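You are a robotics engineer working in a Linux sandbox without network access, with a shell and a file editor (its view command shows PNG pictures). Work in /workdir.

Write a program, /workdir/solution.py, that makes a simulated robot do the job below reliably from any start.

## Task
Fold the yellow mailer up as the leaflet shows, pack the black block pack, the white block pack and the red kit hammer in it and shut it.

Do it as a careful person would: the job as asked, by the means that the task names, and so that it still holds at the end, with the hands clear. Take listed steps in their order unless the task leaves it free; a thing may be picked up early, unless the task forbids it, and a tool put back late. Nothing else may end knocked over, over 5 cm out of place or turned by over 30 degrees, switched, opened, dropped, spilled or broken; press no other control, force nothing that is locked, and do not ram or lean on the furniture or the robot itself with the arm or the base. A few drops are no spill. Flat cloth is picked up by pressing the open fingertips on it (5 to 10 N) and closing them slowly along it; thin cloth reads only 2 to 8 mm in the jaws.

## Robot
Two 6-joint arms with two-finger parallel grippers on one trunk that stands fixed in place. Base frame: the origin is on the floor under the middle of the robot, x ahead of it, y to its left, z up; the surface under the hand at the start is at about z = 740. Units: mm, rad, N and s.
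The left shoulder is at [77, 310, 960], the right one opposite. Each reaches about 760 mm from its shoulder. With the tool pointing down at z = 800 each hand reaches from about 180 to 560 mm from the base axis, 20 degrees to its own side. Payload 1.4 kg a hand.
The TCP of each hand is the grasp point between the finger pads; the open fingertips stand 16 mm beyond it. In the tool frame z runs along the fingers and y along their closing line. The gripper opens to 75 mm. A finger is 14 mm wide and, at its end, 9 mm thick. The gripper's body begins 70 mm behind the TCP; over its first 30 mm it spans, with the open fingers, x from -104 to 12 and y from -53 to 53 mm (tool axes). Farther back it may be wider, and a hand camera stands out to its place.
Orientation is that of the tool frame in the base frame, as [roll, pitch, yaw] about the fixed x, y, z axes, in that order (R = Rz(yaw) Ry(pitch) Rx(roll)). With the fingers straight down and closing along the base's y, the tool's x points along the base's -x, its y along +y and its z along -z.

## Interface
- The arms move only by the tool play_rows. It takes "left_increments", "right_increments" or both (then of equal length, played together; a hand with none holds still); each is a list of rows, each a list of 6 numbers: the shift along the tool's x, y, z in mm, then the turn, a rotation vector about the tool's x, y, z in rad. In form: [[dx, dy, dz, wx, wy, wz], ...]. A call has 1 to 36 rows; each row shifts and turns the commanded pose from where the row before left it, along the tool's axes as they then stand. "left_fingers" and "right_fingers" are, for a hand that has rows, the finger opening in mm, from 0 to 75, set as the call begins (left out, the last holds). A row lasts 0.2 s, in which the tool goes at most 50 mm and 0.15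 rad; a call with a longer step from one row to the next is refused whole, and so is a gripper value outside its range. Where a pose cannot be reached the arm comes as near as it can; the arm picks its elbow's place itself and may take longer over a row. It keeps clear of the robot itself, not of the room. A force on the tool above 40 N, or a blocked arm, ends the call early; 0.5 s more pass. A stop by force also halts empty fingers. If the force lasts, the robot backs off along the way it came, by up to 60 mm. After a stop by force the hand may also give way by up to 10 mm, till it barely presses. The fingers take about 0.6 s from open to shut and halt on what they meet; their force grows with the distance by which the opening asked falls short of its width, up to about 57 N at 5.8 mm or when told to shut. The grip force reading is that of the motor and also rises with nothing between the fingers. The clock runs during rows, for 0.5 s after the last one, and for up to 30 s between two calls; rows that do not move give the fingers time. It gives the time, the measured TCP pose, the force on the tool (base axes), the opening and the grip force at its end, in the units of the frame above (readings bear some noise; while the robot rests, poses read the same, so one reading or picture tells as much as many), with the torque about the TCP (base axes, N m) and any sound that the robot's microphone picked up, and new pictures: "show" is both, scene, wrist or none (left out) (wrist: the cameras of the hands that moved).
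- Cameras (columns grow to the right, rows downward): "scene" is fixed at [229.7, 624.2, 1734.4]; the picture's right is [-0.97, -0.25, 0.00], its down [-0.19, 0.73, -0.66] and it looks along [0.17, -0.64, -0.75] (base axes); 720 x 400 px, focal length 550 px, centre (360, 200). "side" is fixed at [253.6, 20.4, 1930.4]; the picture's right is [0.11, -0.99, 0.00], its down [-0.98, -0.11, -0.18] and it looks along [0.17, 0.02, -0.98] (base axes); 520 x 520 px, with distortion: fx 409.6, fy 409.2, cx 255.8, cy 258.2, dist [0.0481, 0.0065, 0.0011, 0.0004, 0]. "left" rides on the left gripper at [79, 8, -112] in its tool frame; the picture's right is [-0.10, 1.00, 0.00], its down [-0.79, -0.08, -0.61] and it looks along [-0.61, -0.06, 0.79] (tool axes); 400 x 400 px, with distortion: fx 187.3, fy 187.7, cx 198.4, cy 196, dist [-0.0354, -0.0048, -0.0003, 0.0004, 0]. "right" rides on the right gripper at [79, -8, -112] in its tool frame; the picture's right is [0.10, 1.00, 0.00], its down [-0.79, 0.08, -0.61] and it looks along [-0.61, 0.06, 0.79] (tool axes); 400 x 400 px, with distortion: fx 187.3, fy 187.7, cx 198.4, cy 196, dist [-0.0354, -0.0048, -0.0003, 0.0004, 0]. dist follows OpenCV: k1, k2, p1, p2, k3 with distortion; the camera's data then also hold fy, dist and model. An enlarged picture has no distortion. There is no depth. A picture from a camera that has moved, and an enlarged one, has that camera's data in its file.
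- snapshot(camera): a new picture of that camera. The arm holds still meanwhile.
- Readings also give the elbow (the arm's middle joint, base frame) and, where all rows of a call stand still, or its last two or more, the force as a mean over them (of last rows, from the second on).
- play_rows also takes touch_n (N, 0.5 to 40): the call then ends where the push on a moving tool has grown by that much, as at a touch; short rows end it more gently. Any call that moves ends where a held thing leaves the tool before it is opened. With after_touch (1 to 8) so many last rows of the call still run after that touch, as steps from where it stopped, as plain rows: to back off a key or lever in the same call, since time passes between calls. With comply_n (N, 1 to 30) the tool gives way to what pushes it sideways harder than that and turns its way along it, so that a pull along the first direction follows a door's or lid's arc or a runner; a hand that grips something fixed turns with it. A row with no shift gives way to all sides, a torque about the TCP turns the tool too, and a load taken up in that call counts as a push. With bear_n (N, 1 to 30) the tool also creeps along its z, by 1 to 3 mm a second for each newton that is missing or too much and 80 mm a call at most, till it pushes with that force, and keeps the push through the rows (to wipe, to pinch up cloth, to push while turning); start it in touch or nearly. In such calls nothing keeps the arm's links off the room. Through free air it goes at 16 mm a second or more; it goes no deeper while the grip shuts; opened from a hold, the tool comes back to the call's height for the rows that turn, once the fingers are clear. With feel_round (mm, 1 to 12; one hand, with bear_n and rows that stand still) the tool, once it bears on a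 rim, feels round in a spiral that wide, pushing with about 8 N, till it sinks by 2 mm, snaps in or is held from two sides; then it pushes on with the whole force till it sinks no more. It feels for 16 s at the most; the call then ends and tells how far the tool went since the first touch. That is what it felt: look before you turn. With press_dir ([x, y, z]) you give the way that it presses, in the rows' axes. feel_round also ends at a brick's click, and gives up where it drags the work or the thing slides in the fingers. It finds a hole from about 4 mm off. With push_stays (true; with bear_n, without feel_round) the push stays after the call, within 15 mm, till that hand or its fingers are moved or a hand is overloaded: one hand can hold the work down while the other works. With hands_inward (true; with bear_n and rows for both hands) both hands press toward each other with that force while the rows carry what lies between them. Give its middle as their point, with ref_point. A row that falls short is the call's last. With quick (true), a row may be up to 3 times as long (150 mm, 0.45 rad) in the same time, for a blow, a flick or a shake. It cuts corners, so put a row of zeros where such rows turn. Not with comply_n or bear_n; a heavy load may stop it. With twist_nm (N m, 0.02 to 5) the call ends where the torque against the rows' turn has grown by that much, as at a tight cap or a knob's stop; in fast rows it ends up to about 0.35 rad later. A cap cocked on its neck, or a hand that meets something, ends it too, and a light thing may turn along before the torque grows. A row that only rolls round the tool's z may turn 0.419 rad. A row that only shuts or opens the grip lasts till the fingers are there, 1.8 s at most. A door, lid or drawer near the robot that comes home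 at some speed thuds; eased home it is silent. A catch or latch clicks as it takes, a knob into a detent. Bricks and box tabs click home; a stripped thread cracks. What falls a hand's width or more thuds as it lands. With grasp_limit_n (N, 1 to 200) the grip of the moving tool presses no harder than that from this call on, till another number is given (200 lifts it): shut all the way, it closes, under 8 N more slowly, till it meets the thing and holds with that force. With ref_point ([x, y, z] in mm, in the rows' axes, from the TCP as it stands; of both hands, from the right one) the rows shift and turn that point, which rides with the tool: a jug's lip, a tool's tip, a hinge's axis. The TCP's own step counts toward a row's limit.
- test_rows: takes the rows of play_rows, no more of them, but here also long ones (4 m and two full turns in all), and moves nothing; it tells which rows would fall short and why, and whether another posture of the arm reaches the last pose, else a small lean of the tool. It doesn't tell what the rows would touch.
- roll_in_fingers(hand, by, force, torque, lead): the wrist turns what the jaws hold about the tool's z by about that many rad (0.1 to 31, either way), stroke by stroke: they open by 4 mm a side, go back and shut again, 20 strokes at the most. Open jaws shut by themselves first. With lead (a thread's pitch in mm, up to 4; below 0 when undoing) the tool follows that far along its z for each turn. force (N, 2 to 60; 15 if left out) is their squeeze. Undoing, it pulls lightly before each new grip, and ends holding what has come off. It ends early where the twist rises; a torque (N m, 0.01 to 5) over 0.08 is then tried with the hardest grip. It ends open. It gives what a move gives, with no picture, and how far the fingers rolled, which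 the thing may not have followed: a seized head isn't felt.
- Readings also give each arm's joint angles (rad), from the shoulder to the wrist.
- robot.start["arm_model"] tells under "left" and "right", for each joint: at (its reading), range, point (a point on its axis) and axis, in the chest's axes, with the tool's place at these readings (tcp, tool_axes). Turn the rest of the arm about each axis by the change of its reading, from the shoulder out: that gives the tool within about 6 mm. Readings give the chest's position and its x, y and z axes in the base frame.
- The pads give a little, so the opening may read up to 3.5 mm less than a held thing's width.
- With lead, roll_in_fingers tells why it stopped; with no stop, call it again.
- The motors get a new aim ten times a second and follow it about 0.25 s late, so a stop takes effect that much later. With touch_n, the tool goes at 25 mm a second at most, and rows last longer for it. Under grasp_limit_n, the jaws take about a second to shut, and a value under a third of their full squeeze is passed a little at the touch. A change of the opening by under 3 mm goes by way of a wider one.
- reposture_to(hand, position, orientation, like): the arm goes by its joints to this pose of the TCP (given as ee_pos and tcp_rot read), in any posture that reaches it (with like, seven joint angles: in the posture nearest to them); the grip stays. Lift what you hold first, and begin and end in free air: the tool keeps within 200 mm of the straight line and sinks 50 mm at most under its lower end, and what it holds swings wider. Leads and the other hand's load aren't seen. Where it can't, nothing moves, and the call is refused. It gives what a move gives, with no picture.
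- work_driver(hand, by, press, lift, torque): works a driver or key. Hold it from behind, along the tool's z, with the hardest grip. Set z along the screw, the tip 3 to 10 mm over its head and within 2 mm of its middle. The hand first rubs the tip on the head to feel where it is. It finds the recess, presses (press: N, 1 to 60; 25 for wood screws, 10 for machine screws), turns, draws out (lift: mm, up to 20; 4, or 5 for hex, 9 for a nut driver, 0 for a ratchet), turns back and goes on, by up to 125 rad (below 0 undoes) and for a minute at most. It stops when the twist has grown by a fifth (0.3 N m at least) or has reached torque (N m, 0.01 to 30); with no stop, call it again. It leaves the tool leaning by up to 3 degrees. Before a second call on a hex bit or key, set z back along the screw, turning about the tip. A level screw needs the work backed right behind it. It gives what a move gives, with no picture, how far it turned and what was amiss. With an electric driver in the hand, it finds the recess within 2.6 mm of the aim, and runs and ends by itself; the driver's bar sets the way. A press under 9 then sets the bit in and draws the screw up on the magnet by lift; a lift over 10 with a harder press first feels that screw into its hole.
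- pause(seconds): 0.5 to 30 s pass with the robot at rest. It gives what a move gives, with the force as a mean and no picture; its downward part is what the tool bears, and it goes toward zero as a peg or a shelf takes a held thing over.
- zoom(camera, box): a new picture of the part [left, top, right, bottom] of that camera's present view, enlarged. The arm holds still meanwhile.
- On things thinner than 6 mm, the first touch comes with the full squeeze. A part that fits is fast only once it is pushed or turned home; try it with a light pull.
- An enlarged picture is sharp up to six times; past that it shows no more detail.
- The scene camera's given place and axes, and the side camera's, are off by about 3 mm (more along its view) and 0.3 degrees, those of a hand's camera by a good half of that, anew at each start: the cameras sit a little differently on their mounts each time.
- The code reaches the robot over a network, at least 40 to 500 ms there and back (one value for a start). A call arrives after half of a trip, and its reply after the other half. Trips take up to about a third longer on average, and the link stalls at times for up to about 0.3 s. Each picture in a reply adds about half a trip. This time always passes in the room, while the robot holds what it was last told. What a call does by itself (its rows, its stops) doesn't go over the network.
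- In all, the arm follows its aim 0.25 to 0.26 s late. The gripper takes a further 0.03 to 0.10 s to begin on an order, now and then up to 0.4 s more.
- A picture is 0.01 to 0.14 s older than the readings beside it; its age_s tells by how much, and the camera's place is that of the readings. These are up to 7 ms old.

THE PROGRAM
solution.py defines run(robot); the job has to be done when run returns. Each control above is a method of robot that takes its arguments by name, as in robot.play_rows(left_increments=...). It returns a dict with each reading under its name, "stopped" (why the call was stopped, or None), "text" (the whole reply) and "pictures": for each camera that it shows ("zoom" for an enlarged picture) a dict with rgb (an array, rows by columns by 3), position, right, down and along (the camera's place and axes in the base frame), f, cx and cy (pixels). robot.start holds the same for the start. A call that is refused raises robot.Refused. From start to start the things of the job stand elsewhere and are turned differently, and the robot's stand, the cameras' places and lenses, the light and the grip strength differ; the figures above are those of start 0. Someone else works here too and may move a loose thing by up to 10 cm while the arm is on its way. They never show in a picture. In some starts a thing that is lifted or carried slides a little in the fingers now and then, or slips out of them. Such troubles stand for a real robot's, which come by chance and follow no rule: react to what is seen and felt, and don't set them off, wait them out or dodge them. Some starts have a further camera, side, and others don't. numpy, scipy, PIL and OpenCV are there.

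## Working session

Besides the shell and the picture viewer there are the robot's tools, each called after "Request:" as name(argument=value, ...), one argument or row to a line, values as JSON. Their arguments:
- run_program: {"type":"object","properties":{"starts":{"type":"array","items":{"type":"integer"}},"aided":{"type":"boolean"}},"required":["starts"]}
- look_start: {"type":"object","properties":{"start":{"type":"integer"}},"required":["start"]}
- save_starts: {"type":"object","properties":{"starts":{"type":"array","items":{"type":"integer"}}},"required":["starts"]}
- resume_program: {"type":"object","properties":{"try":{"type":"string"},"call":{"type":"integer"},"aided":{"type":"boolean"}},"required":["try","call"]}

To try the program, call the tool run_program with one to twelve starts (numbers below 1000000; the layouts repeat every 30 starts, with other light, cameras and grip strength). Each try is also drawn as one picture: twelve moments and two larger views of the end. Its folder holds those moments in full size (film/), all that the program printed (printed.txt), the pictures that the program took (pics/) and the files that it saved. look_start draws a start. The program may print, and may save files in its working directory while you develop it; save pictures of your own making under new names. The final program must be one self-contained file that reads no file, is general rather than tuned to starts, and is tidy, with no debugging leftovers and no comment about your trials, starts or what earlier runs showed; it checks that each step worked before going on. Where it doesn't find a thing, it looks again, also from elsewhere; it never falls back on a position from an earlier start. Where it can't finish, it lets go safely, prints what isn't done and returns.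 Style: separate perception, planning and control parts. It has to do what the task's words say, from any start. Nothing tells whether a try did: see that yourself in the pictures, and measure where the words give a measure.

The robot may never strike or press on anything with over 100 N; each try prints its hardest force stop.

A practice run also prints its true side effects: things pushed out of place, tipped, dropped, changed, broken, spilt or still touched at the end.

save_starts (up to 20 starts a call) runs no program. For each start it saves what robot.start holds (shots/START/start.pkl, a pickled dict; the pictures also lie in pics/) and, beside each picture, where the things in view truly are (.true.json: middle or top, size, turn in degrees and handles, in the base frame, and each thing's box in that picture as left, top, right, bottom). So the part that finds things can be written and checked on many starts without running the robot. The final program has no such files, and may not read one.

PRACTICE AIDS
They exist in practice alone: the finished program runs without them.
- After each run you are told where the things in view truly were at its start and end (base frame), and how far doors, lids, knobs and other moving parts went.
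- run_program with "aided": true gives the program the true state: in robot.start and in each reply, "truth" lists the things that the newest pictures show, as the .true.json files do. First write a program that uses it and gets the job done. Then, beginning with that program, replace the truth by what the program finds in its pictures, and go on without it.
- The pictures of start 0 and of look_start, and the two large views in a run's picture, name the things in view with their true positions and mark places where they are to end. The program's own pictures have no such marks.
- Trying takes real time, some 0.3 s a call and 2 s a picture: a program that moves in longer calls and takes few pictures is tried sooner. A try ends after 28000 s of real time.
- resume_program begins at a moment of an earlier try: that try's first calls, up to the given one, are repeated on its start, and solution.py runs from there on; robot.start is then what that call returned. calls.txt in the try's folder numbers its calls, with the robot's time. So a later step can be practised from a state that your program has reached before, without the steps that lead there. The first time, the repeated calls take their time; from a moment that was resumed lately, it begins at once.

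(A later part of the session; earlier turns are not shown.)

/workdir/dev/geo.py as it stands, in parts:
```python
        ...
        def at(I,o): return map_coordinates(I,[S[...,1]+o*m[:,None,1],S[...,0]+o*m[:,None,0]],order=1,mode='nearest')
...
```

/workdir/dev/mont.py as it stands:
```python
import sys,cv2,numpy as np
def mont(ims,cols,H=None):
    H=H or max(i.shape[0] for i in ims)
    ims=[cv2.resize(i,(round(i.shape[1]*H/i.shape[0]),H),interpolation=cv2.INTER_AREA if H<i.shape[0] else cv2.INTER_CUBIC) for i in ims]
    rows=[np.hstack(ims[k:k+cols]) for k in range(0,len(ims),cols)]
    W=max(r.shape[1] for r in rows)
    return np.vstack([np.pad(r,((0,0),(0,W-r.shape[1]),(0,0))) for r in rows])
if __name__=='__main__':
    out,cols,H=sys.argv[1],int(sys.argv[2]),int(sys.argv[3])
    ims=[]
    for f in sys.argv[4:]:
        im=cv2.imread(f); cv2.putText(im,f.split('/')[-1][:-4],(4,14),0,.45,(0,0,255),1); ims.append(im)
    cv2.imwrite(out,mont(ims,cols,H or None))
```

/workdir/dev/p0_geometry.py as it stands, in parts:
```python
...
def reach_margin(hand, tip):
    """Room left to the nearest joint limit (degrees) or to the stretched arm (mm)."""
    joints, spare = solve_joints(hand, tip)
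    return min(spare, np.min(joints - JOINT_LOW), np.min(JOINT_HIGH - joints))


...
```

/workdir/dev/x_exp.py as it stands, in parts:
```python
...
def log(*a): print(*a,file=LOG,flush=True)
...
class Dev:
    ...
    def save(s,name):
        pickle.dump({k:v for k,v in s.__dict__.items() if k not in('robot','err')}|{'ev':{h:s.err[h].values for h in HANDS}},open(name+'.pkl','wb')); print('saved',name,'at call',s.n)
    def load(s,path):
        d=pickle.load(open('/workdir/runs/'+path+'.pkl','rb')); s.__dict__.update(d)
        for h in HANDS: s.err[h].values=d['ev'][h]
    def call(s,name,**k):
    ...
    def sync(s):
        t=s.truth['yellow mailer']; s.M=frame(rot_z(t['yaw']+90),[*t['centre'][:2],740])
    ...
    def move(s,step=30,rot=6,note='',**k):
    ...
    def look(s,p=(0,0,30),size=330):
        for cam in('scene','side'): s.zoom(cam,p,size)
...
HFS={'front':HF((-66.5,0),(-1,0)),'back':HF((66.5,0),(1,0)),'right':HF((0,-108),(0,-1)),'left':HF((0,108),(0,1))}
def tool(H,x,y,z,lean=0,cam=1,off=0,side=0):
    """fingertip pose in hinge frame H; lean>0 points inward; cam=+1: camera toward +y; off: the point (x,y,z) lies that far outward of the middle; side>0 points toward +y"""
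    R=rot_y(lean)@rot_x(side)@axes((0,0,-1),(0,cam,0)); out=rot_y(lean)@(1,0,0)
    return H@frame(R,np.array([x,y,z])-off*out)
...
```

```bash
cd /workdir; cat dev/x_exp.py; cat dev/mk.sh dev/show.sh; cat dev/geo.py
```

```text
# ---------------------------------------------------------------- dev harness
import pickle,sys,os
sys.path.insert(0,'/workdir/dev')
import geo
np.set_printoptions(precision=1,suppress=True,linewidth=200)
LOG=open('log.txt','w')
def log(*a): print(*a,file=LOG,flush=True)
def aim(az,tilt,roll=0): return rot_z(az)@rot_y(-tilt)@rot_z(roll)@DOWN
def axes(z,x):
    z=unit(z); y=unit(np.cross(z,x)); return np.array([np.cross(y,z),y,z]).T
class Dev:
    def __init__(s,robot):
        s.robot=robot; s.r=robot.start; s.n=0; s.push={h:np.zeros(3) for h in HANDS}; s.at={h:np.zeros(3) for h in HANDS}
        s.cmd={h:read_tip(s.r,h) for h in HANDS}; s.err={h:ArmErrors(h) for h in HANDS}; s.goal={h:s.cmd[h].copy() for h in HANDS}
    def save(s,name):
        pickle.dump({k:v for k,v in s.__dict__.items() if k not in('robot','err')}|{'ev':{h:s.err[h].values for h in HANDS}},open(name+'.pkl','wb')); print('saved',name,'at call',s.n)
    def load(s,path):
        d=pickle.load(open('/workdir/runs/'+path+'.pkl','rb')); s.__dict__.update(d)
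        for h in HANDS: s.err[h].values=d['ev'][h]
    def call(s,name,**k):
        s.n+=1; r=getattr(s.robot,name)(**k)
        if 'time' in r:
            s.r=r
            for l in r['text'].split('\n'):
                if not l.startswith(('stops so far','time:','left_','right_','chest ','left joints allow','right joints allow')): log('   TEXT',l)
        if r.get('stopped') and not k.get('touch_n'): raise RuntimeError(r['stopped'])
        if 'truth' in r: s.truth={t['name']:t for t in r['truth']}
        return r
    def tip(s,h): return s.err[h].true_tip(read_joints(s.r,h))
    def sync(s):
        t=s.truth['yellow mailer']; s.M=frame(rot_z(t['yaw']+90),[*t['centre'][:2],740])
    def angles(s):
        m=s.truth.get('yellow mailer')
        return (str([m['centre'],m['yaw'],m['tilt']]).replace('.0','') if m else '')+' '+' '.join(''.join(w[0] for w in n.split()[2:])+'=%d'%t['now'] for n,t in s.truth.items() if 'now' in t and abs(t['now'])>=1)
    def move(s,step=30,rot=6,note='',**k):
        paths={h:k.pop(h) for h in HANDS if h in k}; seq={}
        for h,P in paths.items():
            P=P if isinstance(P,list) else [P]; L=[]; a=s.goal[h]; fa=s.push[h]; F=[]
            for b in P:
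                b,fb=b if isinstance(b,tuple) else (b,(0,0,0)); fb=s.M[:3,:3]@fb
                b=s.M@b; d,g=gap(a,b); n=int(max(1,np.ceil(d/step),np.ceil(g/rot),np.ceil(np.linalg.norm(fb-fa)/1.5)))
                L+=[blend(a,b,(i+1)/n) for i in range(n)]; F+=[fa+(fb-fa)*(i+1)/n for i in range(n)]; a=b; fa=fb
            s.push[h]=fa
            mg=min(reach_margin(h,T) for T in L)
            if mg<0: raise RuntimeError(("margin",note,h,mg,solve_joints(h,min(L,key=lambda T:reach_margin(h,T)))[0]))
            if mg<2: log('   MARGIN',note,h,round(mg),solve_joints(h,min(L,key=lambda T:reach_margin(h,T)))[0])
            s.goal[h]=a; seq[h]=[forward(h,s.err[h].motor_joints(T,f,s.at[h])) for T,f in zip(L,F)]
        n=max(map(len,seq.values()))
        wd={h:k.get(h+'_fingers',s.r[h+'_width']) for h in HANDS}; gp=[]
        for i in range(n):
            B=[arm_balls(h,solve_joints(h,seq[h][min(i,len(seq[h])-1)] if h in seq else s.cmd[h])[0],wd[h]) for h in HANDS]
            B2=[B[j] if h in seq else arm_balls(h,read_joints(s.r,h),wd[h]) for j,h in enumerate(HANDS)]
            gp.append(min(ball_gap(*B),ball_gap(*B2)))
        if min(gp)<12: raise RuntimeError(('armgap',note,min(gp)))
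        if min(gp)<25: log('   ARMGAP',note,round(min(gp)))
        for i in range(0,n,36):
            kk=dict(k)
            for h,L in seq.items():
                L=L+[L[-1]]*(n-len(L)); rows=[]
                for T in L[i:i+36]:
                    d=TIP@inverse(s.cmd[h])@T@inverse(TIP); rows.append([float(x) for x in (*d[:3,3],*rotvec(d))]); s.cmd[h]=T
                kk[h+'_increments']=rows
            s.call('play_rows',**kk)
        for h in paths:
            t=apply(inverse(s.M)@s.tip(h),s.at[h]); g=apply(inverse(s.M)@s.goal[h],s.at[h]); q=read_joints(s.r,h); tq=np.radians(solve_joints(h,s.cmd[h])[0]-q)*JOINT_STIFFNESS; W=1/np.array([.5,.5,.5,.06,.06,.06]); fe=np.linalg.lstsq(lever_arms(h,q,s.at[h]).T*W[:,None],tq*W,rcond=None)[0]
            log(s.n,note,h[0],'at',t,'err',t-g,'push',fe@s.M[:3,:3],'F',round(np.linalg.norm(s.r[h+'_wrist_force'])),'w',s.r[h+'_width'],s.r['stopped'] or '','|',s.angles())
        return s.r
    def zoom(s,cam,p,size):
        c=s.robot.start['pictures'].get(cam) if False else s.cams[cam]
        q=apply(inverse(geo.camT(c)),apply(s.M,p)); uv=geo.pix(c,q); r=size/2*c['f']/q[2]; H,W=c['rgb'].shape[:2]; rx=r*W/H
        return s.call('zoom',camera=cam,box=[int(max(0,uv[0]-rx)),int(max(0,uv[1]-r)),int(min(W,uv[0]+rx)),int(min(H,uv[1]+r))])['pictures']['zoom']
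    def look(s,p=(0,0,30),size=330):
        for cam in('scene','side'): s.zoom(cam,p,size)
    def calibrate(s):
        s.cams={c:s.r['pictures'][c] for c in('scene','side')}
        t=[t for t in s.r['truth'] if t['name']=='yellow mailer'][0]; s.M=frame(rot_z(t['yaw']+90),[*t['centre'][:2],740])
        sm={}
        for h in('right','left'):
            b=np.array([60,300*SIGN[h]]); views=[]; shots=[]
            for (u,v,z,tilt,side,roll) in [(90,0,150,10,0,0),(70,60,120,25,20,50),(70,-60,120,25,-20,-50),(100,0,100,35,0,0),(40,-50,130,10,20,-60),(40,50,130,10,-20,60)]:
                p=apply(s.M,(u,v+(60 if h=='left' else 0),z)); d=p[:2]-b; az=np.degrees(np.arctan2(d[1],d[0]))
                while True:
                    T=frame(rot_z(az)@rot_y(-tilt)@rot_x(side)@rot_z(roll)@DOWN,p)
                    if reach_margin(h,T)>15 or tilt>60: break
                    tilt+=3
                s.move(**{h:inverse(s.M)@T}); c=s.call('snapshot',camera=h)['pictures'][h]; shots.append((s.r,c))
            mx=np.max([c['rgb'].max(2) for r,c in shots],0); mask=cv2.dilate((mx<110).astype(np.uint8),np.ones((9,9)))>0
            for r,c in shots:
                c['self']=mask; T0=inverse(geo.camT(c))@s.M; best=None; P,N=geo.outline(); Mk=cv2.GaussianBlur(geo.ymask(c['rgb']).astype(np.float32),(0,0),2)
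                for a in range(-9,10):
                  for bb in range(-9,10):
                   for g in (-3,0,3):
                    T=frame(rot_x(a)@rot_y(bb)@rot_z(g))@T0
                    i=geo.pix(c,apply(T,P-N*5));o=geo.pix(c,apply(T,P+N*5))
                    sc=(map_coordinates(Mk,i.T[::-1],order=1,mode='nearest')-map_coordinates(Mk,o.T[::-1],order=1,mode='nearest')).sum()
                    if best is None or sc>best[0]: best=(sc,T)
                T,res,ok,uv=geo.edgefit(c,best[1],(12,8,6,4,3,2,2))
                views.append((read_joints(r,h),inverse(read_tip(r,h))@geo.camT(c),s.M@inverse(T)))
            print(h,s.err[h].fit(views),s.err[h].values)
            s.goal[h]=s.err[h].true_tip(solve_joints(h,s.cmd[h])[0])
            s.move(**{h:inverse(s.M)@frame(aim(-20*-SIGN[h]*0,10),[330,-450 if h=='right' else 200,960])})
def HF(o,d):
    d=np.array([*d,0.]); return frame(np.array([d,np.cross(UP,d),UP]).T,(*o,0))
HFS={'front':HF((-66.5,0),(-1,0)),'back':HF((66.5,0),(1,0)),'right':HF((0,-108),(0,-1)),'left':HF((0,108),(0,1))}
def tool(H,x,y,z,lean=0,cam=1,off=0,side=0):
    """fingertip pose in hinge frame H; lean>0 points inward; cam=+1: camera toward +y; off: the point (x,y,z) lies that far outward of the middle; side>0 points toward +y"""
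    R=rot_y(lean)@rot_x(side)@axes((0,0,-1),(0,cam,0)); out=rot_y(lean)@(1,0,0)
    return H@frame(R,np.array([x,y,z])-off*out)
def span(d,h,H,L,y,cam,a=55,press=16,grip=15,gapmm=5,side=0):
    x=L+gapmm; d.at[h]=np.array([0,-8.*cam,0]); P=lambda z:tool(H,x,y,z,2,cam,37.5,side)
    assert (inverse(H)@P(0))[0,1]*cam>0
    d.move(**{h:[P(110),P(12)],h+'_fingers':75},note='over')
    d.move(**{h:[P(2),(P(2),(0,0,-press))]},step=3,rot=2,note='press')
    d.move(**{h:[(P(2),(0,0,-press))]*9,h+'_fingers':0},grasp_limit_n=grip,note='close')
    w=d.r[h+'_width']; assert w>L-15,w
    d.at[h]=np.array([0,-(w/2+9)*cam,0]); x0=apply(inverse(d.M@H)@d.tip(h),d.at[h])[0]; Q=lambda t,dx=0,z=3:tool(H,x0+dx,y,z,-t,cam,-w/2-9,side)
    d.move(**{h:[(Q(a),(0,0,-press))]},rot=4,note='span')
    d.move(**{h:[(Q(a),(0,0,-2)),Q(a,-5,8)],h+'_fingers':75},note='open')
    d.move(**{h:[Q(30,0,100)]},note='away')
def hold(d,h,p,az,tilt,f=9,w=0,roll=0):
    R=aim(az,tilt,roll); d.at[h]=np.zeros(3)
    d.move(**{h:[frame(R,(*p,100)),frame(R,(*p,12))],h+'_fingers':w},step=25,note='over')
    d.move(**{h:[frame(R,(*p,4)),(frame(R,(*p,4)),(0,0,-f))]},step=3,note='hold')
def unhold(d,h,z=100):
    T=inverse(d.M)@d.goal[h]; d.move(**{h:[T,frame(origin=(0,0,15))@T,frame(origin=(0,0,z))@T]},step=15,note='unhold')
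def park(d,h): d.move(**{h:inverse(d.M)@frame(aim(0,10),[330,-480 if h=='right' else 230,980])},note='park')
#!/bin/bash
cd /workdir; cat dev/p0_geometry.py dev/x_exp.py - > solution.py
#!/bin/bash
# show.sh [cols] [H] : log and zoom montage of the newest run
r=$(ls -d /workdir/runs/* | tail -1); cut -c1-190 $r/log.txt; cd $r/pics 2>/dev/null || exit; python3 /workdir/dev/mont.py /workdir/pics/m.png ${1:-4} ${2:-300} $(ls *zoom.png | tail -${3:-16})
import numpy as np, cv2
from scipy.spatial.transform import Rotation as Rot
from scipy.optimize import least_squares
from scipy.ndimage import map_coordinates
np.set_printoptions(precision=2,suppress=True,linewidth=200)
DOWN=np.diag([-1.,1,-1])
def Rz(a): return Rot.from_euler('z',a,degrees=True).as_matrix()
def Ry(a): return Rot.from_euler('y',a,degrees=True).as_matrix()
def Rx(a): return Rot.from_euler('x',a,degrees=True).as_matrix()
def TT(R=np.eye(3),p=(0,0,0)):
    T=np.eye(4);T[:3,:3]=R;T[:3,3]=p;return T
def inv(T): return TT(T[:3,:3].T,-T[:3,:3].T@T[:3,3])
def ap(T,P): return np.asarray(P)@T[:3,:3].T+T[:3,3]
def about(p,a,ang):
    R=Rot.from_rotvec(np.array(a,float)*ang).as_matrix(); return TT(R,np.array(p)-R@p)
SIDE={'left':1,'right':-1}
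JP=np.array([[60,0,-41],[80,0,0],[80,0,264],[325,0,324],[364.5,0,250],[325,0,214.7]],float)
JA=np.array([[0,0,1],[0,1,0],[0,1,0],[0,1,0],[1,0,0],[0,0,1]],float)
def joints(r,h):
    q=np.array(r[h+'_joint angles'])[[0,1,3,4,5,6]]-np.array([0,0,1,1,1,0])*np.pi/2; s=SIDE[h]
    return q*[-s,1,1,1,s,s]
def chain(h,q):
    T=TT(p=[0,300*SIDE[h],960]); out=[]
    for i in range(6): T=T@about(JP[i],JA[i],q[i]); out.append(T)
    return out
def fk(h,q): return chain(h,q)[-1]@TT(DOWN,[281,0,83.7])
def tool(r,h): return TT(Rot.from_euler('xyz',r[h+'_tcp_rot']).as_matrix(),r[h+'_ee_pos'])
def camT(c): 
    R=np.array([c['right'],c['down'],c['along']]).T; u,_,v=np.linalg.svd(R); return TT(u@v,c['position'])
def pix(c,Q):
    x,y=Q[...,0]/Q[...,2],Q[...,1]/Q[...,2]
    if 'dist' in c:
        k1,k2,p1,p2,k3=c['dist']; r=np.minimum(x*x+y*y,3); g=1+k1*r+k2*r*r+k3*r**3
        x,y=x*g+2*p1*x*y+p2*(r+2*x*x),y*g+p1*(r+2*y*y)+2*p2*x*y
    return np.stack([c['f']*x+c['cx'],c.get('fy',c['f'])*y+c['cy']],-1)
HALF=[(-137.7,11),(-137.7,106),(-135.5,106),(-133,143),(-119.5,167.5),(-74,167.5),(-69.7,163.5),None,(-68.2,168),(-68.2,180.2),(-64,180.2),(-61,255.3),(-48,255.3),None,(-22,255.3),(22,255.3),None,(48,255.3),(61,255.3),(64,180.2),(68.2,180.2),(68.2,168),None,(69.7,163.5),(74,167.5),(119.5,167.5),(133,143),(135.3,110),None,(142,104),(144.5,113),(152.5,128),(171,145),(194.5,159),(239,159),(260,98),(267.3,98),None,(268,92.7),(310,92.7),(319,91),(326,86),(330.7,79),(332.5,70),(332.5,0)]
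def outline(step=5):
    P=[];N=[]
    segs=[(a,b) for a,b in zip(HALF,HALF[1:]) if a and b]
    for s in (-1,1):
        o=[(21,99.7),(49,99.7),(49,104.3),(21,104.3)]
        q=[(s*u,v) for u,v in o][::s]
        segs+=[(q[0],q[1]),(q[2],q[3]),(q[1],q[2]),(q[3],q[0])]
    for a,b in segs:
        a=np.array(a,float);b=np.array(b,float);L=np.linalg.norm(b-a);n=max(1,int(L/step));d=(b-a)/L
        for t in (np.arange(n)+.5)/n:
            for s in(1,-1):
                p=a+t*(b-a); P.append([p[0],s*p[1],2.8]); N.append([-d[1],s*d[0],0])
    return np.array(P),np.array(N)
def yellow(rgb):
    f=rgb.astype(np.float32); return (f[...,0]+f[...,1])/2-f[...,2]
def ymask(rgb):
    f=cv2.GaussianBlur(rgb.astype(np.float32),(0,0),.7); return (f[...,2]<.5*f[...,1])&(f[...,0]>60)&(f[...,1]>.62*f[...,0])&(f[...,1]<f[...,0])
def delta(x): return TT(Rot.from_rotvec(x[3:6]).as_matrix(),x[:3])
def edgefit(c,T,ranges=(25,14,8,4,3,2)):
    """T: mailer->camera"""
    P,N=outline(); Y=cv2.GaussianBlur(yellow(c['rgb']),(0,0),.7); H,W=Y.shape; Mk=ymask(c['rgb']).astype(np.float32); G=c['rgb'].astype(np.float32).max(2)
    for rg in ranges:
        Q=ap(T,P); uv=pix(c,Q); n=pix(c,ap(T,P+N*.5))-uv; t=pix(c,ap(T,P+np.cross(N,[0,0,1])*.5))-uv
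        t/=np.linalg.norm(t,axis=1)[:,None]; m=np.stack([-t[:,1],t[:,0]],1); m*=np.sign((m*n).sum(1))[:,None]
        ok=(Q[:,2]>30)&(uv[:,0]>3)&(uv[:,0]<W-4)&(uv[:,1]>3)&(uv[:,1]<H-4)
        if 'self' in c: ok[ok]&=~c['self'][uv[ok,1].astype(int),uv[ok,0].astype(int)]
        s=np.arange(-rg,rg+.01,.25); S=uv[:,None]+s[None,:,None]*m[:,None]
        def at(I,o): return map_coordinates(I,[S[...,1]+o*m[:,None,1],S[...,0]+o*m[:,None,0]],order=1,mode='nearest')
        g=(at(Y,-.75)-at(Y,.75))*at(Mk,-2)
        if 'self' in c: g*=1-at(c['self'].astype(np.float32),0)
        k=(g*np.exp(-.5*(s/rg)**2)).argmax(1); i=np.arange(len(k)); ok&=g[i,k]>14
        for _ in range(6):
            k=np.clip(k,1,len(s)-2); k=k+(g[i,k+1]>g[i,k])*1-(g[i,k-1]>g[i,k])*1
        k=np.clip(k,1,len(s)-2); w=np.maximum(g-.6*g[i,k][:,None],0)*(abs(s[None]-s[k][:,None])<1.6)
        e=uv+m*((w*s).sum(1)/(w.sum(1)+1e-9))[:,None]
        f=lambda x:((pix(c,ap(T@delta(x*[1,1,1,.01,.01,.01]),P[ok]))-e[ok])*m[ok]).sum(1)
        r=least_squares(f,np.zeros(6),loss='cauchy',f_scale=max(.3,rg/8)); T=T@delta(r.x*[1,1,1,.01,.01,.01])
    return T,r.fun,ok,uv
```

View /workdir/start0/pics/000_scene.png

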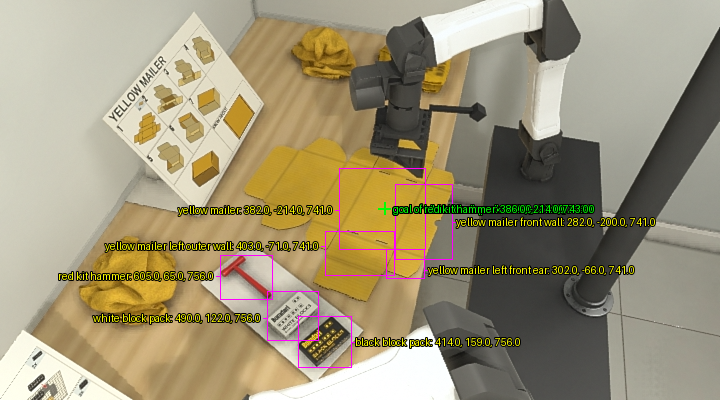

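View /workdir/start0/pics/000_side.png

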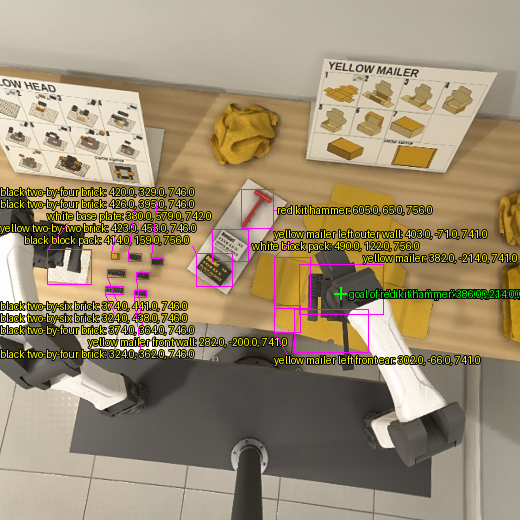

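```bash
cd /workdir; ls pics | head -80; cat start0/pics/000_side.true.json 2>/dev/null | head -c 3000; ls start0/pics; cat dev/cam.py dev/mont.py
```

```text
blank.png
blank_raw.png
m.png
m2.png
sc0.png
sc12.png
sc18.png
sc6.png
si0.png
si12.png
si18.png
si6.png
000_left.json
000_left.png
000_right.json
000_right.png
000_scene.json
000_scene.png
000_side.json
000_side.png
import numpy as np,cv2,json
def load(p):
    d=json.load(open(p+'.json')); d={k:(np.array(v) if isinstance(v,list) else v) for k,v in d.items()}
    d['rgb']=cv2.imread(p+'.png')[:,:,::-1]; return d
def proj(c,P):
    Q=(np.asarray(P,float)-c['position'])@np.array([c['right'],c['down'],c['along']]).T
    x,y=Q[...,0]/Q[...,2],Q[...,1]/Q[...,2]
    if 'dist' in c:
        k1,k2,p1,p2,k3=c['dist']; r=x*x+y*y; g=1+k1*r+k2*r*r+k3*r**3
        x,y=x*g+2*p1*x*y+p2*(r+2*x*x),y*g+p1*(r+2*y*y)+2*p2*x*y
    return np.stack([c['f']*x+c['cx'],c.get('fy',c['f'])*y+c['cy']],-1)
def rect(c,O,ex,ey,xr,yr,s):
    xs=np.arange(xr[0],xr[1],1/s); ys=np.arange(yr[0],yr[1],1/s)
    X,Y=np.meshgrid(xs,ys); P=np.array(O)+X[...,None]*np.array(ex)+Y[...,None]*np.array(ey)
    uv=proj(c,P).astype(np.float32)
    return cv2.remap(np.ascontiguousarray(c['rgb'][:,:,::-1]),uv[...,0],uv[...,1],cv2.INTER_CUBIC)
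def grid(im,xr,yr,s,d=20):
    im=im.copy(); o=im.copy()
    for x in range(int(np.ceil(xr[0]/d))*d,xr[1],d):
        cv2.line(o,(int((x-xr[0])*s),0),(int((x-xr[0])*s),im.shape[0]),(255,0,0),1); cv2.putText(im,str(x),(int((x-xr[0])*s)+2,12),0,.4,(0,0,0),1);cv2.putText(o,str(x),(int((x-xr[0])*s)+2,12),0,.4,(0,0,0),1)
    for y in range(int(np.ceil(yr[0]/d))*d,yr[1],d):
        cv2.line(o,(0,int((y-yr[0])*s)),(im.shape[1],int((y-yr[0])*s)),(255,0,0),1); cv2.putText(im,str(y),(2,int((y-yr[0])*s)-2),0,.4,(0,0,0),1);cv2.putText(o,str(y),(2,int((y-yr[0])*s)-2),0,.4,(0,0,0),1)
    return cv2.addWeighted(im,.75,o,.25,0)
import sys,cv2,numpy as np
def mont(ims,cols,H=None):
    H=H or max(i.shape[0] for i in ims)
    ims=[cv2.resize(i,(round(i.shape[1]*H/i.shape[0]),H),interpolation=cv2.INTER_AREA if H<i.shape[0] else cv2.INTER_CUBIC) for i in ims]
    rows=[np.hstack(ims[k:k+cols]) for k in range(0,len(ims),cols)]
    W=max(r.shape[1] for r in rows)
    return np.vstack([np.pad(r,((0,0),(0,W-r.shape[1]),(0,0))) for r in rows])
if __name__=='__main__':
    out,cols,H=sys.argv[1],int(sys.argv[2]),int(sys.argv[3])
    ims=[]
    for f in sys.argv[4:]:
        im=cv2.imread(f); cv2.putText(im,f.split('/')[-1][:-4],(4,14),0,.45,(0,0,255),1); ims.append(im)
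    cv2.imwrite(out,mont(ims,cols,H or None))
```

```bash
cd /workdir; ls runs/00[1-3]*/pics | head -60; python3 -c "
import pickle
d=pickle.load(open('shots/0/start.pkl','rb'))
print(d.keys())
print(d['text'][:1500])
"; cat shots/0/pics/*side.true.json | head -c 2500
```

```text
runs/002_start0/pics:
000_left.json
000_left.png
000_right.json
000_right.png
000_scene.json
000_scene.png
000_side.json
000_side.png
001_zoom.json
001_zoom.png
002_zoom.json
002_zoom.png
003_zoom.json
003_zoom.png
004_zoom.json
004_zoom.png
005_zoom.json
005_zoom.png
006_zoom.json
006_zoom.png
007_zoom.json
007_zoom.png
008_zoom.json
008_zoom.png

runs/003_start0/pics:
000_left.json
000_left.png
000_right.json
000_right.png
000_scene.json
000_scene.png
000_side.json
000_side.png
002_zoom.json
002_zoom.png
003_zoom.json
003_zoom.png
004_zoom.json
004_zoom.png
005_zoom.json
005_zoom.png
006_zoom.json
006_zoom.png
007_right.json
007_right.png
007_scene.json
007_scene.png
008_zoom.json
008_zoom.png
009_zoom.json
009_zoom.png
011_zoom.json
011_zoom.png
015_zoom.json
015_zoom.png
016_zoom.json
016_zoom.png
019_scene.json
dict_keys(['stopped', 'text', 'time', 'left_ee_pos', 'left_tcp_rot', 'left_wrist_force', 'left_torque', 'left_width', 'left_gripper_force', 'left_joint angles', 'left_elbow', 'right_ee_pos', 'right_tcp_rot', 'right_wrist_force', 'right_torque', 'right_width', 'right_gripper_force', 'right_joint angles', 'right_elbow', 'chest position', 'chest axes', 'pictures', 'arm_model'])
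time: 0.0
left_ee_pos: [350.8, 494.1, 952.8]
left_tcp_rot: [3.124, 0.002, -3.138]
left_wrist_force: [-0.5, -0.7, 1.3]
left_torque: [-0.01, 0.02, -0.03]
left_width: 75.0
left_gripper_force: 0.0
left_joint angles: [-0.52, 0.44, 0.0, 1.395, 1.297, 1.587, -0.515]
left_elbow: [175.6, 364.7, 1199.7]
right_ee_pos: [299.3, -148.9, 981.9]
right_tcp_rot: [3.138, -0.002, 3.14]
right_wrist_force: [0.5, -1.0, -0.4]
right_torque: [-0.01, 0.02, -0.03]
right_width: 75.1
right_gripper_force: 0.0
right_joint angles: [0.489, 0.187, 0.0, 1.614, 1.342, 1.567, 0.489]
right_elbow: [119.9, -268.3, 1217.6]
chest position: [-0.1, -0.0, 960.0]
chest axes: [[1.0, 0.0, 0.0], [0.0, 1.0, 0.0], [0.0, 0.0, 1.0]]
{"time_s": 0.0, "things": [{"name": "yellow mailer", "centre": [382.0, -214.0, 741.0], "size": [216.0, 133.0, 3.0], "yaw": -98.0, "tilt": 0, "foot_top_z": [740.0, 743.0], "box": [299, 264, 383, 314]}, {"name": "black block pack", "centre": [414.0, 159.0, 756.0], "size": [88.0, 54.0, 17.0], "yaw": -121.0, "tilt": 0, "foot_top_z": [748.0, 765.0], "box": [196, 253, 232, 286]}, {"name": "yellow mailer inside", "top": [386.0, -214.0, 743.0], "size": [172.0, 106.0], "yaw": -98.0}, {"name": "white block pack", "centre": [490.0, 122.0, 756.0], "size": [88.0, 54.0, 17.0], "yaw": -118.0, "tilt": 0, "foot_top_z": [748.0, 765.0], "box": [212, 229, 248, 261]}, {"name": "red kit hammer", "centre": [605.0, 65.0, 756.0], "size": [120.0, 58.0, 16.0], "yaw": -26.0, "tilt": 1, "foot_top_z": [747.0, 764.0], "box": [241, 189, 273, 228]}, {"name": "black two-by-six brick", "centre": [374.0, 441.0, 746.0], "size": [48.0, 16.0, 11.0], "yaw": -91.0, "tilt": 0, "foot_top_z": [740.0, 751.0], "box": [107, 269, 125, 277]}, {"name": "black two-by-six brick", "centre": [324.0, 438.0, 746.0], "size": [48.0, 16.0, 11.0], "yaw":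 92.0, "tilt": 0, "foot_top_z": [740.0, 751.0], "box": [105, 286, 123, 294]}, {"name": "yellow two-by-two brick", "centre": [423.0, 453.0, 746.0], "size": [16.0, 16.0, 11.0], "yaw": 95.0, "tilt": 0, "foot_top_z": [740.0, 751.0], "box": [111, 253, 119, 259]}, {"name": "white base plate", "centre": [380.0, 579.0, 742.0], "size": [112.0, 96.0, 5.0], "yaw": -88.0, "tilt": 0, "foot_top_z": [740.0, 745.0], "box": [47, 249, 91, 284]}, {"name": "black two-by-four brick", "centre": [426.0, 395.0, 746.0], "size": [32.0, 16.0, 11.0], "yaw": 86.0, "tilt": 0, "foot_top_z": [740.0, 751.0], "box": [128, 253, 141, 261]}, {"name": "yellow mailer front wall", "centre": [282.0, -200.0, 741.0], "moves": "turns", "axis": [0.14, 0.99, 0.0], "pivot": [317.0, -204.0, 741.0], "now": 0.0, "shut_open": [90.0, 0.0], "box": [294, 309, 368, 352]}, {"name": "black two-by-four brick", "centre": [374.0, 364.0, 746.0], "size": [32.0, 16.0, 11.0], "yaw": 88.0, "tilt": 0, "foot_top_z": [740.0, 751.0], "box": [136, 272, 149, 279]}, {"name": "black two-by-four brick", "centre": [324.0, 362.0, 746.0], "size": [32.0, 16.0, 11.0], "yaw": -90.0, "tilt": 0, "foot_top_z": [740.0, 751.0], "box": [134, 290, 146, 297]}, {"name": "yellow mailer left front ear", "centre": [302.0, -66.0, 741.0], "handles": [[309.0, -42.0, 741.0]], "moves": "turns", "axis": [0.99, -0.14, 0.0], "pivot": [295.0, -96.0, 741.0], "now": 
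```

```bash
cd /workdir; python3 dev/mont.py pics/m.png 4 300 runs/002_start0/pics/*zoom.png; python3 - <<'E'
import json,glob
seen={}
for f in glob.glob('/workdir/shots/*/pics/*.true.json')+glob.glob('/workdir/runs/*/pics/*.true.json'):
    for t in json.load(open(f))['things']:
        if 'mailer' in t['name'] and t['name'] not in seen: seen[t['name']]=t
for n,t in seen.items(): print(n,{k:v for k,v in t.items() if k in('shut_open','size','handles','moves')})
E
```

```text
yellow mailer {'size': [216.0, 133.0, 3.0]}
yellow mailer inside {'size': [172.0, 106.0]}
yellow mailer back wall {'moves': 'turns', 'shut_open': [90.0, 0.0]}
yellow mailer front wall {'moves': 'turns', 'shut_open': [90.0, 0.0]}
yellow mailer left outer wall {'moves': 'turns', 'shut_open': [90.0, 0.0]}
yellow mailer left back ear {'handles': [[439.0, -51.0, 741.0]], 'moves': 'turns', 'shut_open': [90.0, 0.0]}
yellow mailer right outer wall {'moves': 'turns', 'shut_open': [90.0, 0.0]}
yellow mailer right back ear {'handles': [[414.0, -369.0, 741.0]], 'moves': 'turns', 'shut_open': [90.0, 0.0]}
yellow mailer left front ear {'handles': [[247.0, -36.0, 741.0]], 'moves': 'turns', 'shut_open': [90.0, 0.0]}
yellow mailer left wall top {'moves': 'turns', 'shut_open': [90.0, 0.0]}
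yellow mailer lid {'moves': 'turns', 'shut_open': [90.0, 0.0]}
yellow mailer right front ear {'handles': [[221.0, -353.0, 741.0]], 'moves': 'turns', 'shut_open': [90.0, 0.0]}
yellow mailer right wall top {'moves': 'turns', 'shut_open': [90.0, 0.0]}
yellow mailer left inner wall {'handles': [[308.0, 16.0, 741.0]], 'moves': 'turns', 'shut_open': [90.0, 0.0]}
```

View /workdir/pics/m.png

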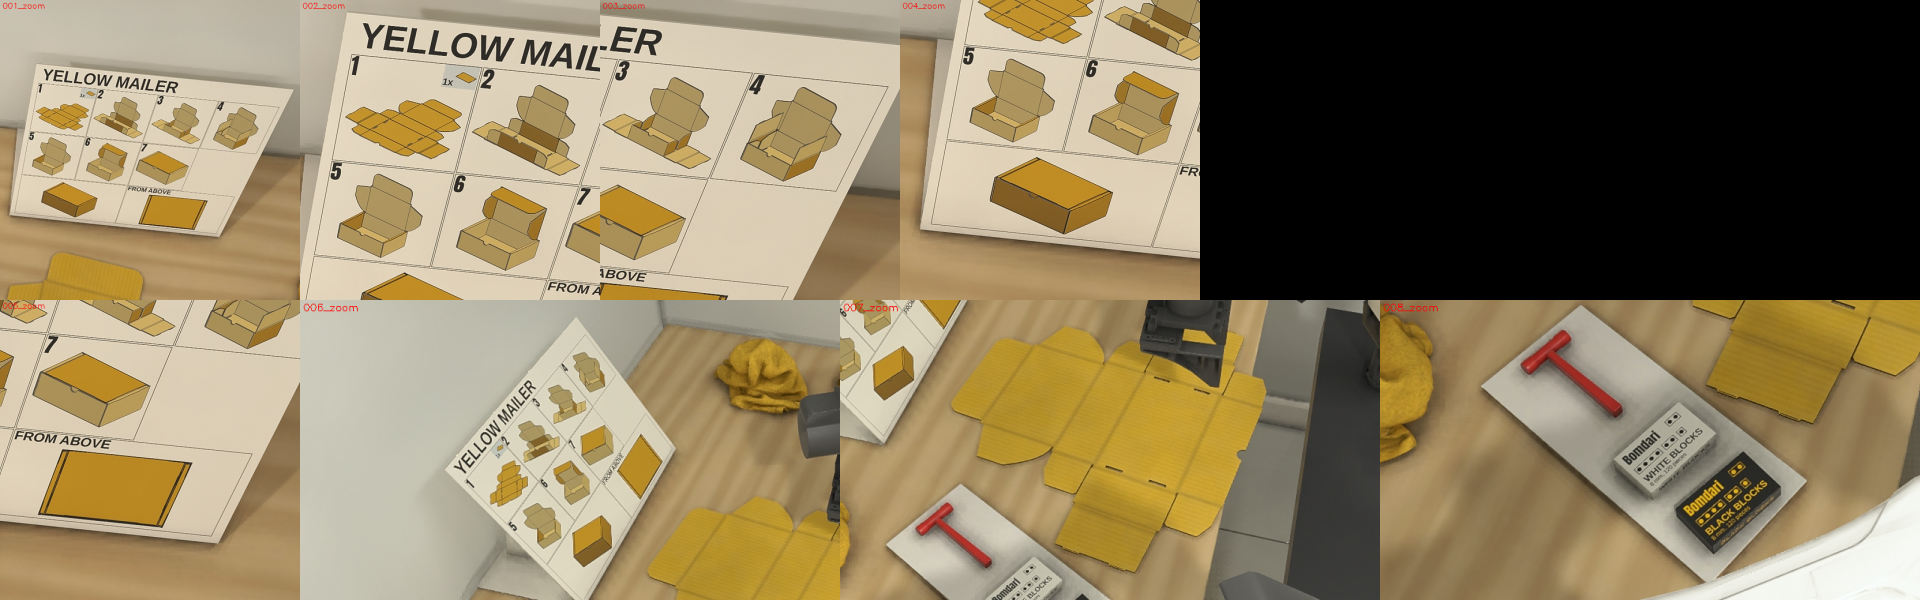

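```bash
cd /workdir; cat >> dev/x_exp.py <<'E'
def S(a): return np.sin(np.radians(a))
def C(a): return np.cos(np.radians(a))
def pinch(H,th,r,y,cam,side=0): return tool(H,r*C(th),y,1.4+r*S(th),90-th,cam,0,side)
def squeeze_up(d,h,H,L,y,cam,rest,grip=20,side=0):
    d.at[h]=np.zeros(3); xe=L*C(rest)+1; dep=L*S(rest)
    P=lambda z:tool(H,xe+4,y,z,0,cam,37.5,side)
    d.move(**{h:[P(90),P(14)],h+'_fingers':75},note='over')
    d.move(**{h:[P(5),(P(5),(0,0,-4))]},step=3,note='down')
    d.move(**{h:[(P(5),(0,0,-4))]*6,h+'_fingers':0},grasp_limit_n=grip,note='close')
    Q=lambda t:(tool(H,L*C(t)-dep/np.tan(np.radians(t))/2,y,2+L*S(t)-dep,0,cam,0,side),(0,0,-4))
    d.move(**{h:[Q(t) for t in np.linspace(rest+5,50,7)]},note='rise')
    d.move(**{h:[Q(t) for t in np.linspace(55,90,7)]},note='rise')
    return L-dep
E
dev/mk.sh <<'E'
def run(robot):
    d=Dev(robot); d.load('026_start0/span'); d.sync(); H=HFS['front']; h='right'; y=-45; cam=1
    for th in (120,130,140):
        log(th,[(c,s,round(reach_margin(h,d.M@pinch(H,th,50,yy,c,s)))) for yy in(-45,60) for c in(1,-1) for s in(-30,0,30)])
    r=squeeze_up(d,h,H,71.2,y,cam,17)
    d.look((-66,0,30),260); d.save('pinch')
E
```

```text
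(no output)
```

Request:
resume_program(
  try="026_start0",
  call=32,
  aided=true,
)

```text
start 0: the program ran to its end; ended at 101 s after 7 calls; force stops 0; side effects: kitbox front is still touched; picture: runs/028_start0/film.png
truly, at the start (base frame, mm): yellow mailer middle [382.0, -214.0, 741.0], turned -98.0 degrees; black block pack middle [414.0, 159.0, 756.0], turned -121.0 degrees; yellow mailer inside top [386.0, -214.0, 743.0], turned -98.0 degrees; white block pack middle [490.0, 122.0, 756.0], turned -118.0 degrees; red kit hammer middle [605.0, 65.0, 756.0], turned -26.0 degrees; black two-by-six brick middle [374.0, 441.0, 746.0], turned -91.0 degrees; black two-by-six brick middle [324.0, 438.0, 746.0], turned 92.0 degrees; yellow two-by-two brick middle [423.0, 453.0, 746.0], turned 95.0 degrees; white base plate middle [380.0, 579.0, 742.0], turned -88.0 degrees; black two-by-four brick middle [426.0, 395.0, 746.0], turned 86.0 degrees; yellow mailer front wall middle [282.0, -200.0, 741.0], turned to 0.0 degrees (shut 90.0, open 0.0); black two-by-four brick middle [374.0, 364.0, 746.0], turned 88.0 degrees; black two-by-four brick middle [324.0, 362.0, 746.0], turned -90.0 degrees; yellow mailer left front ear middle [302.0, -66.0, 741.0], turned to -0.0 degrees (shut 90.0, open 0.0); yellow mailer left outer wall middle [403.0, -71.0, 741.0], turned to 0.0 degrees (shut 90.0, open 0.0); black two-by-four brick middle [420.0, 329.0, 746.0], turned -88.0 degrees
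truly, at the end (base frame, mm): yellow mailer middle [421.0, -219.0, 746.0], turned -99.0 degrees; black block pack middle [414.0, 159.0, 756.0], turned -121.0 degrees; yellow mailer inside top [425.0, -219.0, 747.0], turned -99.0 degrees; white block pack middle [490.0, 122.0, 756.0], turned -118.0 degrees; red kit hammer middle [605.0, 65.0, 756.0], turned -26.0 degrees; yellow mailer front wall middle [333.0, -205.0, 778.0], turned to 47.6 degrees (shut 90.0, open 0.0); yellow mailer left front ear middle [355.0, -72.0, 777.0], turned to 0.0 degrees (shut 90.0, open 0.0); yellow mailer left outer wall middle [443.0, -76.0, 746.0], turned to 0.0 degrees (shut 90.0, open 0.0); yellow mailer left wall top middle [449.0, -38.0, 746.0], turned to -0.0 degrees (shut 90.0, open 0.0); yellow mailer right front ear middle [313.0, -339.0, 777.0], turned to 0.0 degrees (shut 90.0, open 0.0); yellow mailer left inner wall middle [455.0, 0.0, 746.0], turned to -0.0 degrees (shut 90.0, open 0.0); yellow mailer back wall middle [522.0, -234.0, 742.0], turned to 3.5 degrees (shut 90.0, open 0.0); yellow mailer right outer wall middle [399.0, -361.0, 746.0], turned to 0.0 degrees (shut 90.0, open 0.0); yellow mailer left back ear middle [541.0, -101.0, 742.0], turned to 0.0 degrees (shut 90.0, open 0.0); yellow mailer right wall top middle [393.0, -399.0, 746.0], turned to -0.0 degrees (shut 90.0, open 0.0); yellow mailer right back ear middle [499.0, -367.0, 742.0], turned to 0.0 degrees (shut 90.0, open 0.0)
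truly, parts that move: yellow mailer front wall turns from 90 (shut) to 0 (open) degrees: 0 at the start, 0 to 47.6 on the way, 47.6 at the end; yellow mailer left front ear turns from 90 (shut) to 0 (open) degrees: -0 at the start, -0 to -0 on the way, 0 at the end; yellow mailer left outer wall turns from 90 (shut) to 0 (open) degrees: 0 at the start, 0 to 0.1 on the way, 0 at the end; yellow mailer left wall top turns from 90 (shut) to 0 (open) degrees: -0 at the start, -0 to -0 on the way, -0 at the end; yellow mailer right front ear turns from 90 (shut) to 0 (open) degrees: 0 at the start, 0 to 0 on the way, 0 at the end; yellow mailer back wall turns from 90 (shut) to 0 (open) degrees: -0 at the start, -0 to 3.7 on the way, 3.5 at the end; yellow mailer left inner wall turns from 90 (shut) to 0 (open) degrees: -0 at the start, -0 to -0 on the way, -0 at the end; yellow mailer right outer wall turns from 90 (shut) to 0 (open) degrees: 0 at the start, 0 to 0 on the way, 0 at the end
saved pinch at call 39
```

```bash
cd /workdir; dev/show.sh 2 400
```

```text
120 [(1, -30, 29), (1, 0, 13), (1, 30, -7), (-1, -30, 20), (-1, 0, 10), (-1, 30, -4), (1, -30, 21), (1, 0, 17), (1, 30, 9), (-1, -30, 24), (-1, 0, 19), (-1, 30, 8)]
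130 [(1, -30, 14), (1, 0, -2), (1, 30, -23), (-1, -30, 20), (-1, 0, 4), (-1, 30, -17), (1, -30, 8), (1, 0, 4), (1, 30, -2), (-1, -30, 12), (-1, 0, 6), (-1, 30, -3)]
140 [(1, -30, -2), (1, 0, -22), (1, 30, -38), (-1, -30, 7), (-1, 0, -11), (-1, 30, -41), (1, -30, -5), (1, 0, -10), (1, 30, -14), (-1, -30, 1), (-1, 0, -7), (-1, 30, -16)]
33 over r at [-102.2   46.    17.6] err [-0.1  1.   3.6] push [ 0.4 -0.4 -3.2] F 2 w 75.1  | [[384, -214, 742], -98, 0] fw=16
34 down r at [-102.4   45.4    5.4] err [-0.3  0.4  0.4] push [ 0.1 -0.1 -4.2] F 3 w 75.1  | [[384, -214, 742], -98, 0] fw=16
35 close r at [-105.8   45.1   11.4] err [-3.7  0.1  6.4] push [ 0.9 -0.5 -9.9] F 10 w 49.0  | [[386, -214, 741], -98, 0] fw=22
36 rise r at [-104.4   45.2   31.7] err [-0.8  0.2 -4. ] push [-0.6  0.3 -0.6] F 4 w 25.5  | [[390, -214, 743], -98, 1] fw=38
37 rise r at [-69.3  45.4  50.1] err [-2.8  0.4 -2.3] push [-0.1 -0.1 -2.4] F 5 w 15.0  | [[420, -219, 746], -99, 4] fw=46 bw=3
```

View /workdir/pics/m.png

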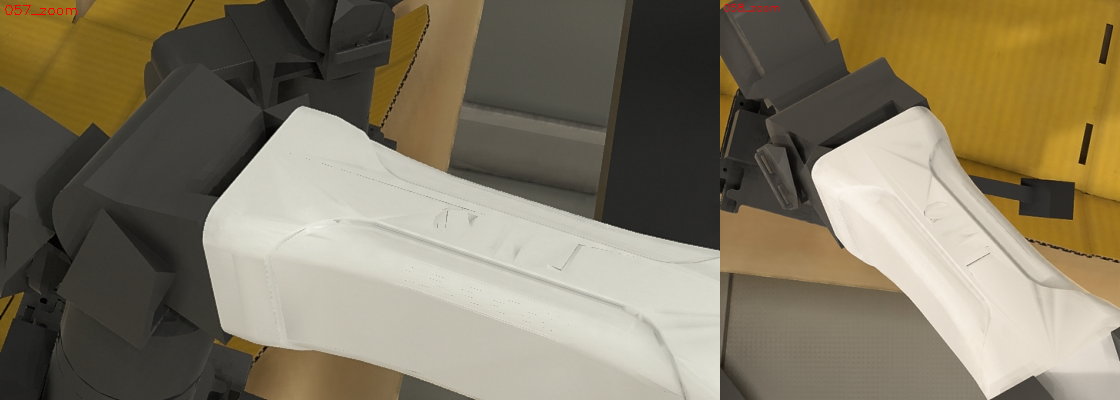

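```bash
cd /workdir; python3 - <<'E'
s=open('dev/x_exp.py').read()
s=s.replace("""np.linspace(rest+5,50,7)]},note='rise')
    d.move(**{h:[Q(t) for t in np.linspace(55,90,7)]},note='rise')""","""np.linspace(rest+5,35,5)],h+'_fingers':0},grasp_limit_n=grip*1.6,note='rise')
    d.move(**{h:[Q(t) for t in np.linspace(40,60,5)],h+'_fingers':0},grasp_limit_n=200,note='rise')
    d.move(**{h:[Q(t) for t in np.linspace(65,90,5)]},note='rise')""")
open('dev/x_exp.py','w').write(s)
E
dev/mk.sh <<'E'
def run(robot):
    d=Dev(robot); d.load('026_start0/span'); d.sync(); H=HFS['front']; h='right'; y=-45; cam=1
    r=squeeze_up(d,h,H,71.2,y,cam,17)
    log(d.r['right_gripper_force'])
    d.call('zoom',camera='right',box=[100,100,300,300]); d.save('pinch')
E
```

```text
(no output)
```

Request:
resume_program(
  try="026_start0",
  call=32,
  aided=true,
)

```text
start 0: the program ran to its end; ended at 101 s after 7 calls; force stops 0; side effects: kitbox front is still touched; picture: runs/029_start0/film.png
truly, at the start (base frame, mm): yellow mailer middle [382.0, -214.0, 741.0], turned -98.0 degrees; black block pack middle [414.0, 159.0, 756.0], turned -121.0 degrees; yellow mailer inside top [386.0, -214.0, 743.0], turned -98.0 degrees; white block pack middle [490.0, 122.0, 756.0], turned -118.0 degrees; red kit hammer middle [605.0, 65.0, 756.0], turned -26.0 degrees; black two-by-six brick middle [374.0, 441.0, 746.0], turned -91.0 degrees; black two-by-six brick middle [324.0, 438.0, 746.0], turned 92.0 degrees; yellow two-by-two brick middle [423.0, 453.0, 746.0], turned 95.0 degrees; white base plate middle [380.0, 579.0, 742.0], turned -88.0 degrees; black two-by-four brick middle [426.0, 395.0, 746.0], turned 86.0 degrees; yellow mailer front wall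 middle [282.0, -200.0, 741.0], turned to 0.0 degrees (shut 90.0, open 0.0); black two-by-four brick middle [374.0, 364.0, 746.0], turned 88.0 degrees; black two-by-four brick middle [324.0, 362.0, 746.0], turned -90.0 degrees; yellow mailer left front ear middle [302.0, -66.0, 741.0], turned to -0.0 degrees (shut 90.0, open 0.0); yellow mailer left outer wall middle [403.0, -71.0, 741.0], turned to 0.0 degrees (shut 90.0, open 0.0); black two-by-four brick middle [420.0, 329.0, 746.0], turned -88.0 degrees
truly, at the end (base frame, mm): yellow mailer middle [384.0, -215.0, 741.0], turned -98.0 degrees; black block pack middle [414.0, 159.0, 756.0], turned -121.0 degrees; yellow mailer inside top [388.0, -215.0, 743.0], turned -98.0 degrees; white block pack middle [490.0, 122.0, 756.0], turned -118.0 degrees; red kit hammer middle [605.0, 65.0, 756.0], turned -26.0 degrees; yellow mailer front wall middle [317.0, -205.0, 777.0], turned to 88.0 degrees (shut 90.0, open 0.0); yellow mailer left front ear middle [336.0, -72.0, 776.0], turned to 0.0 degrees (shut 90.0, open 0.0); yellow mailer left outer wall middle [404.0, -72.0, 742.0], turned to 0.2 degrees (shut 90.0, open 0.0); yellow mailer left wall top middle [409.0, -34.0, 742.0], turned to -0.0 degrees (shut 90.0, open 0.0); yellow mailer right front ear middle [299.0, -339.0, 776.0], turned to 0.0 degrees (shut 90.0, open 0.0); yellow mailer back wall middle [485.0, -229.0, 741.0], turned to 0.0 degrees (shut 90.0, open 0.0); yellow mailer left inner wall middle [415.0, 4.0, 742.0], turned to -0.0 degrees (shut 90.0, open 0.0); yellow mailer left back ear middle [503.0, -95.0, 742.0], turned to 0.0 degrees (shut 90.0, open 0.0); yellow mailer right outer wall middle [365.0, -357.0, 742.0], turned to 0.0 degrees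 (shut 90.0, open 0.0); yellow mailer right wall top middle [359.0, -396.0, 742.0], turned to -0.0 degrees (shut 90.0, open 0.0); yellow mailer right back ear middle [466.0, -362.0, 742.0], turned to 0.0 degrees (shut 90.0, open 0.0)
truly, parts that move: yellow mailer front wall turns from 90 (shut) to 0 (open) degrees: 0 at the start, 0 to 88 on the way, 88 at the end; yellow mailer left front ear turns from 90 (shut) to 0 (open) degrees: -0 at the start, -0 to -0 on the way, 0 at the end; yellow mailer left outer wall turns from 90 (shut) to 0 (open) degrees: 0 at the start, 0 to 0.2 on the way, 0.2 at the end; yellow mailer left wall top turns from 90 (shut) to 0 (open) degrees: -0 at the start, -0 to -0 on the way, -0 at the end; yellow mailer right front ear turns from 90 (shut) to 0 (open) degrees: 0 at the start, 0 to 0 on the way, 0 at the end; yellow mailer back wall turns from 90 (shut) to 0 (open) degrees: -0 at the start, -0 to -0 on the way, 0 at the end; yellow mailer left inner wall turns from 90 (shut) to 0 (open) degrees: -0 at the start, -0 to -0 on the way, -0 at the end; yellow mailer right outer wall turns from 90 (shut) to 0 (open) degrees: 0 at the start, 0 to 0 on the way, 0 at the end
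saved pinch at call 39
```

```bash
cd /workdir; dev/show.sh 2 500
```

```text
33 over r at [-101.6   46.3   17.7] err [0.5 1.3 3.7] push [ 0.5 -0.4 -3.3] F 2 w 75.1  | [[384, -214, 742], -98, 0] fw=16
34 down r at [-102.1   45.8    5.1] err [-0.   0.8  0.1] push [-0.  -0.3 -3.7] F 4 w 75.1  | [[384, -214, 742], -98, 0] fw=16
35 close r at [-105.2   45.8   11.7] err [-3.1  0.8  6.7] push [  1.   -0.5 -10.2] F 10 w 48.0  | [[387, -214, 741], -98, 0] fw=23
36 rise r at [-107.9   46.6   25.3] err [2.  1.6 3.3] push [-0.2  0.1 -6.8] F 6 w 28.4  | [[388, -215, 741], -98, 0] fw=35
37 rise r at [-75.1  45.9  52.9] err [21.   0.9 10.1] push [-2.8  1.1 -9.1] F 6 w 2.9  | [[385, -214, 741], -98, 0] fw=81
38 rise r at [-68.9  44.1  53.6] err [-2.4 -0.9  1.2] push [-0.4  0.2 -4.7] F 3 w 2.7  | [[384, -215, 741], -98, 0] fw=88
26.1
```

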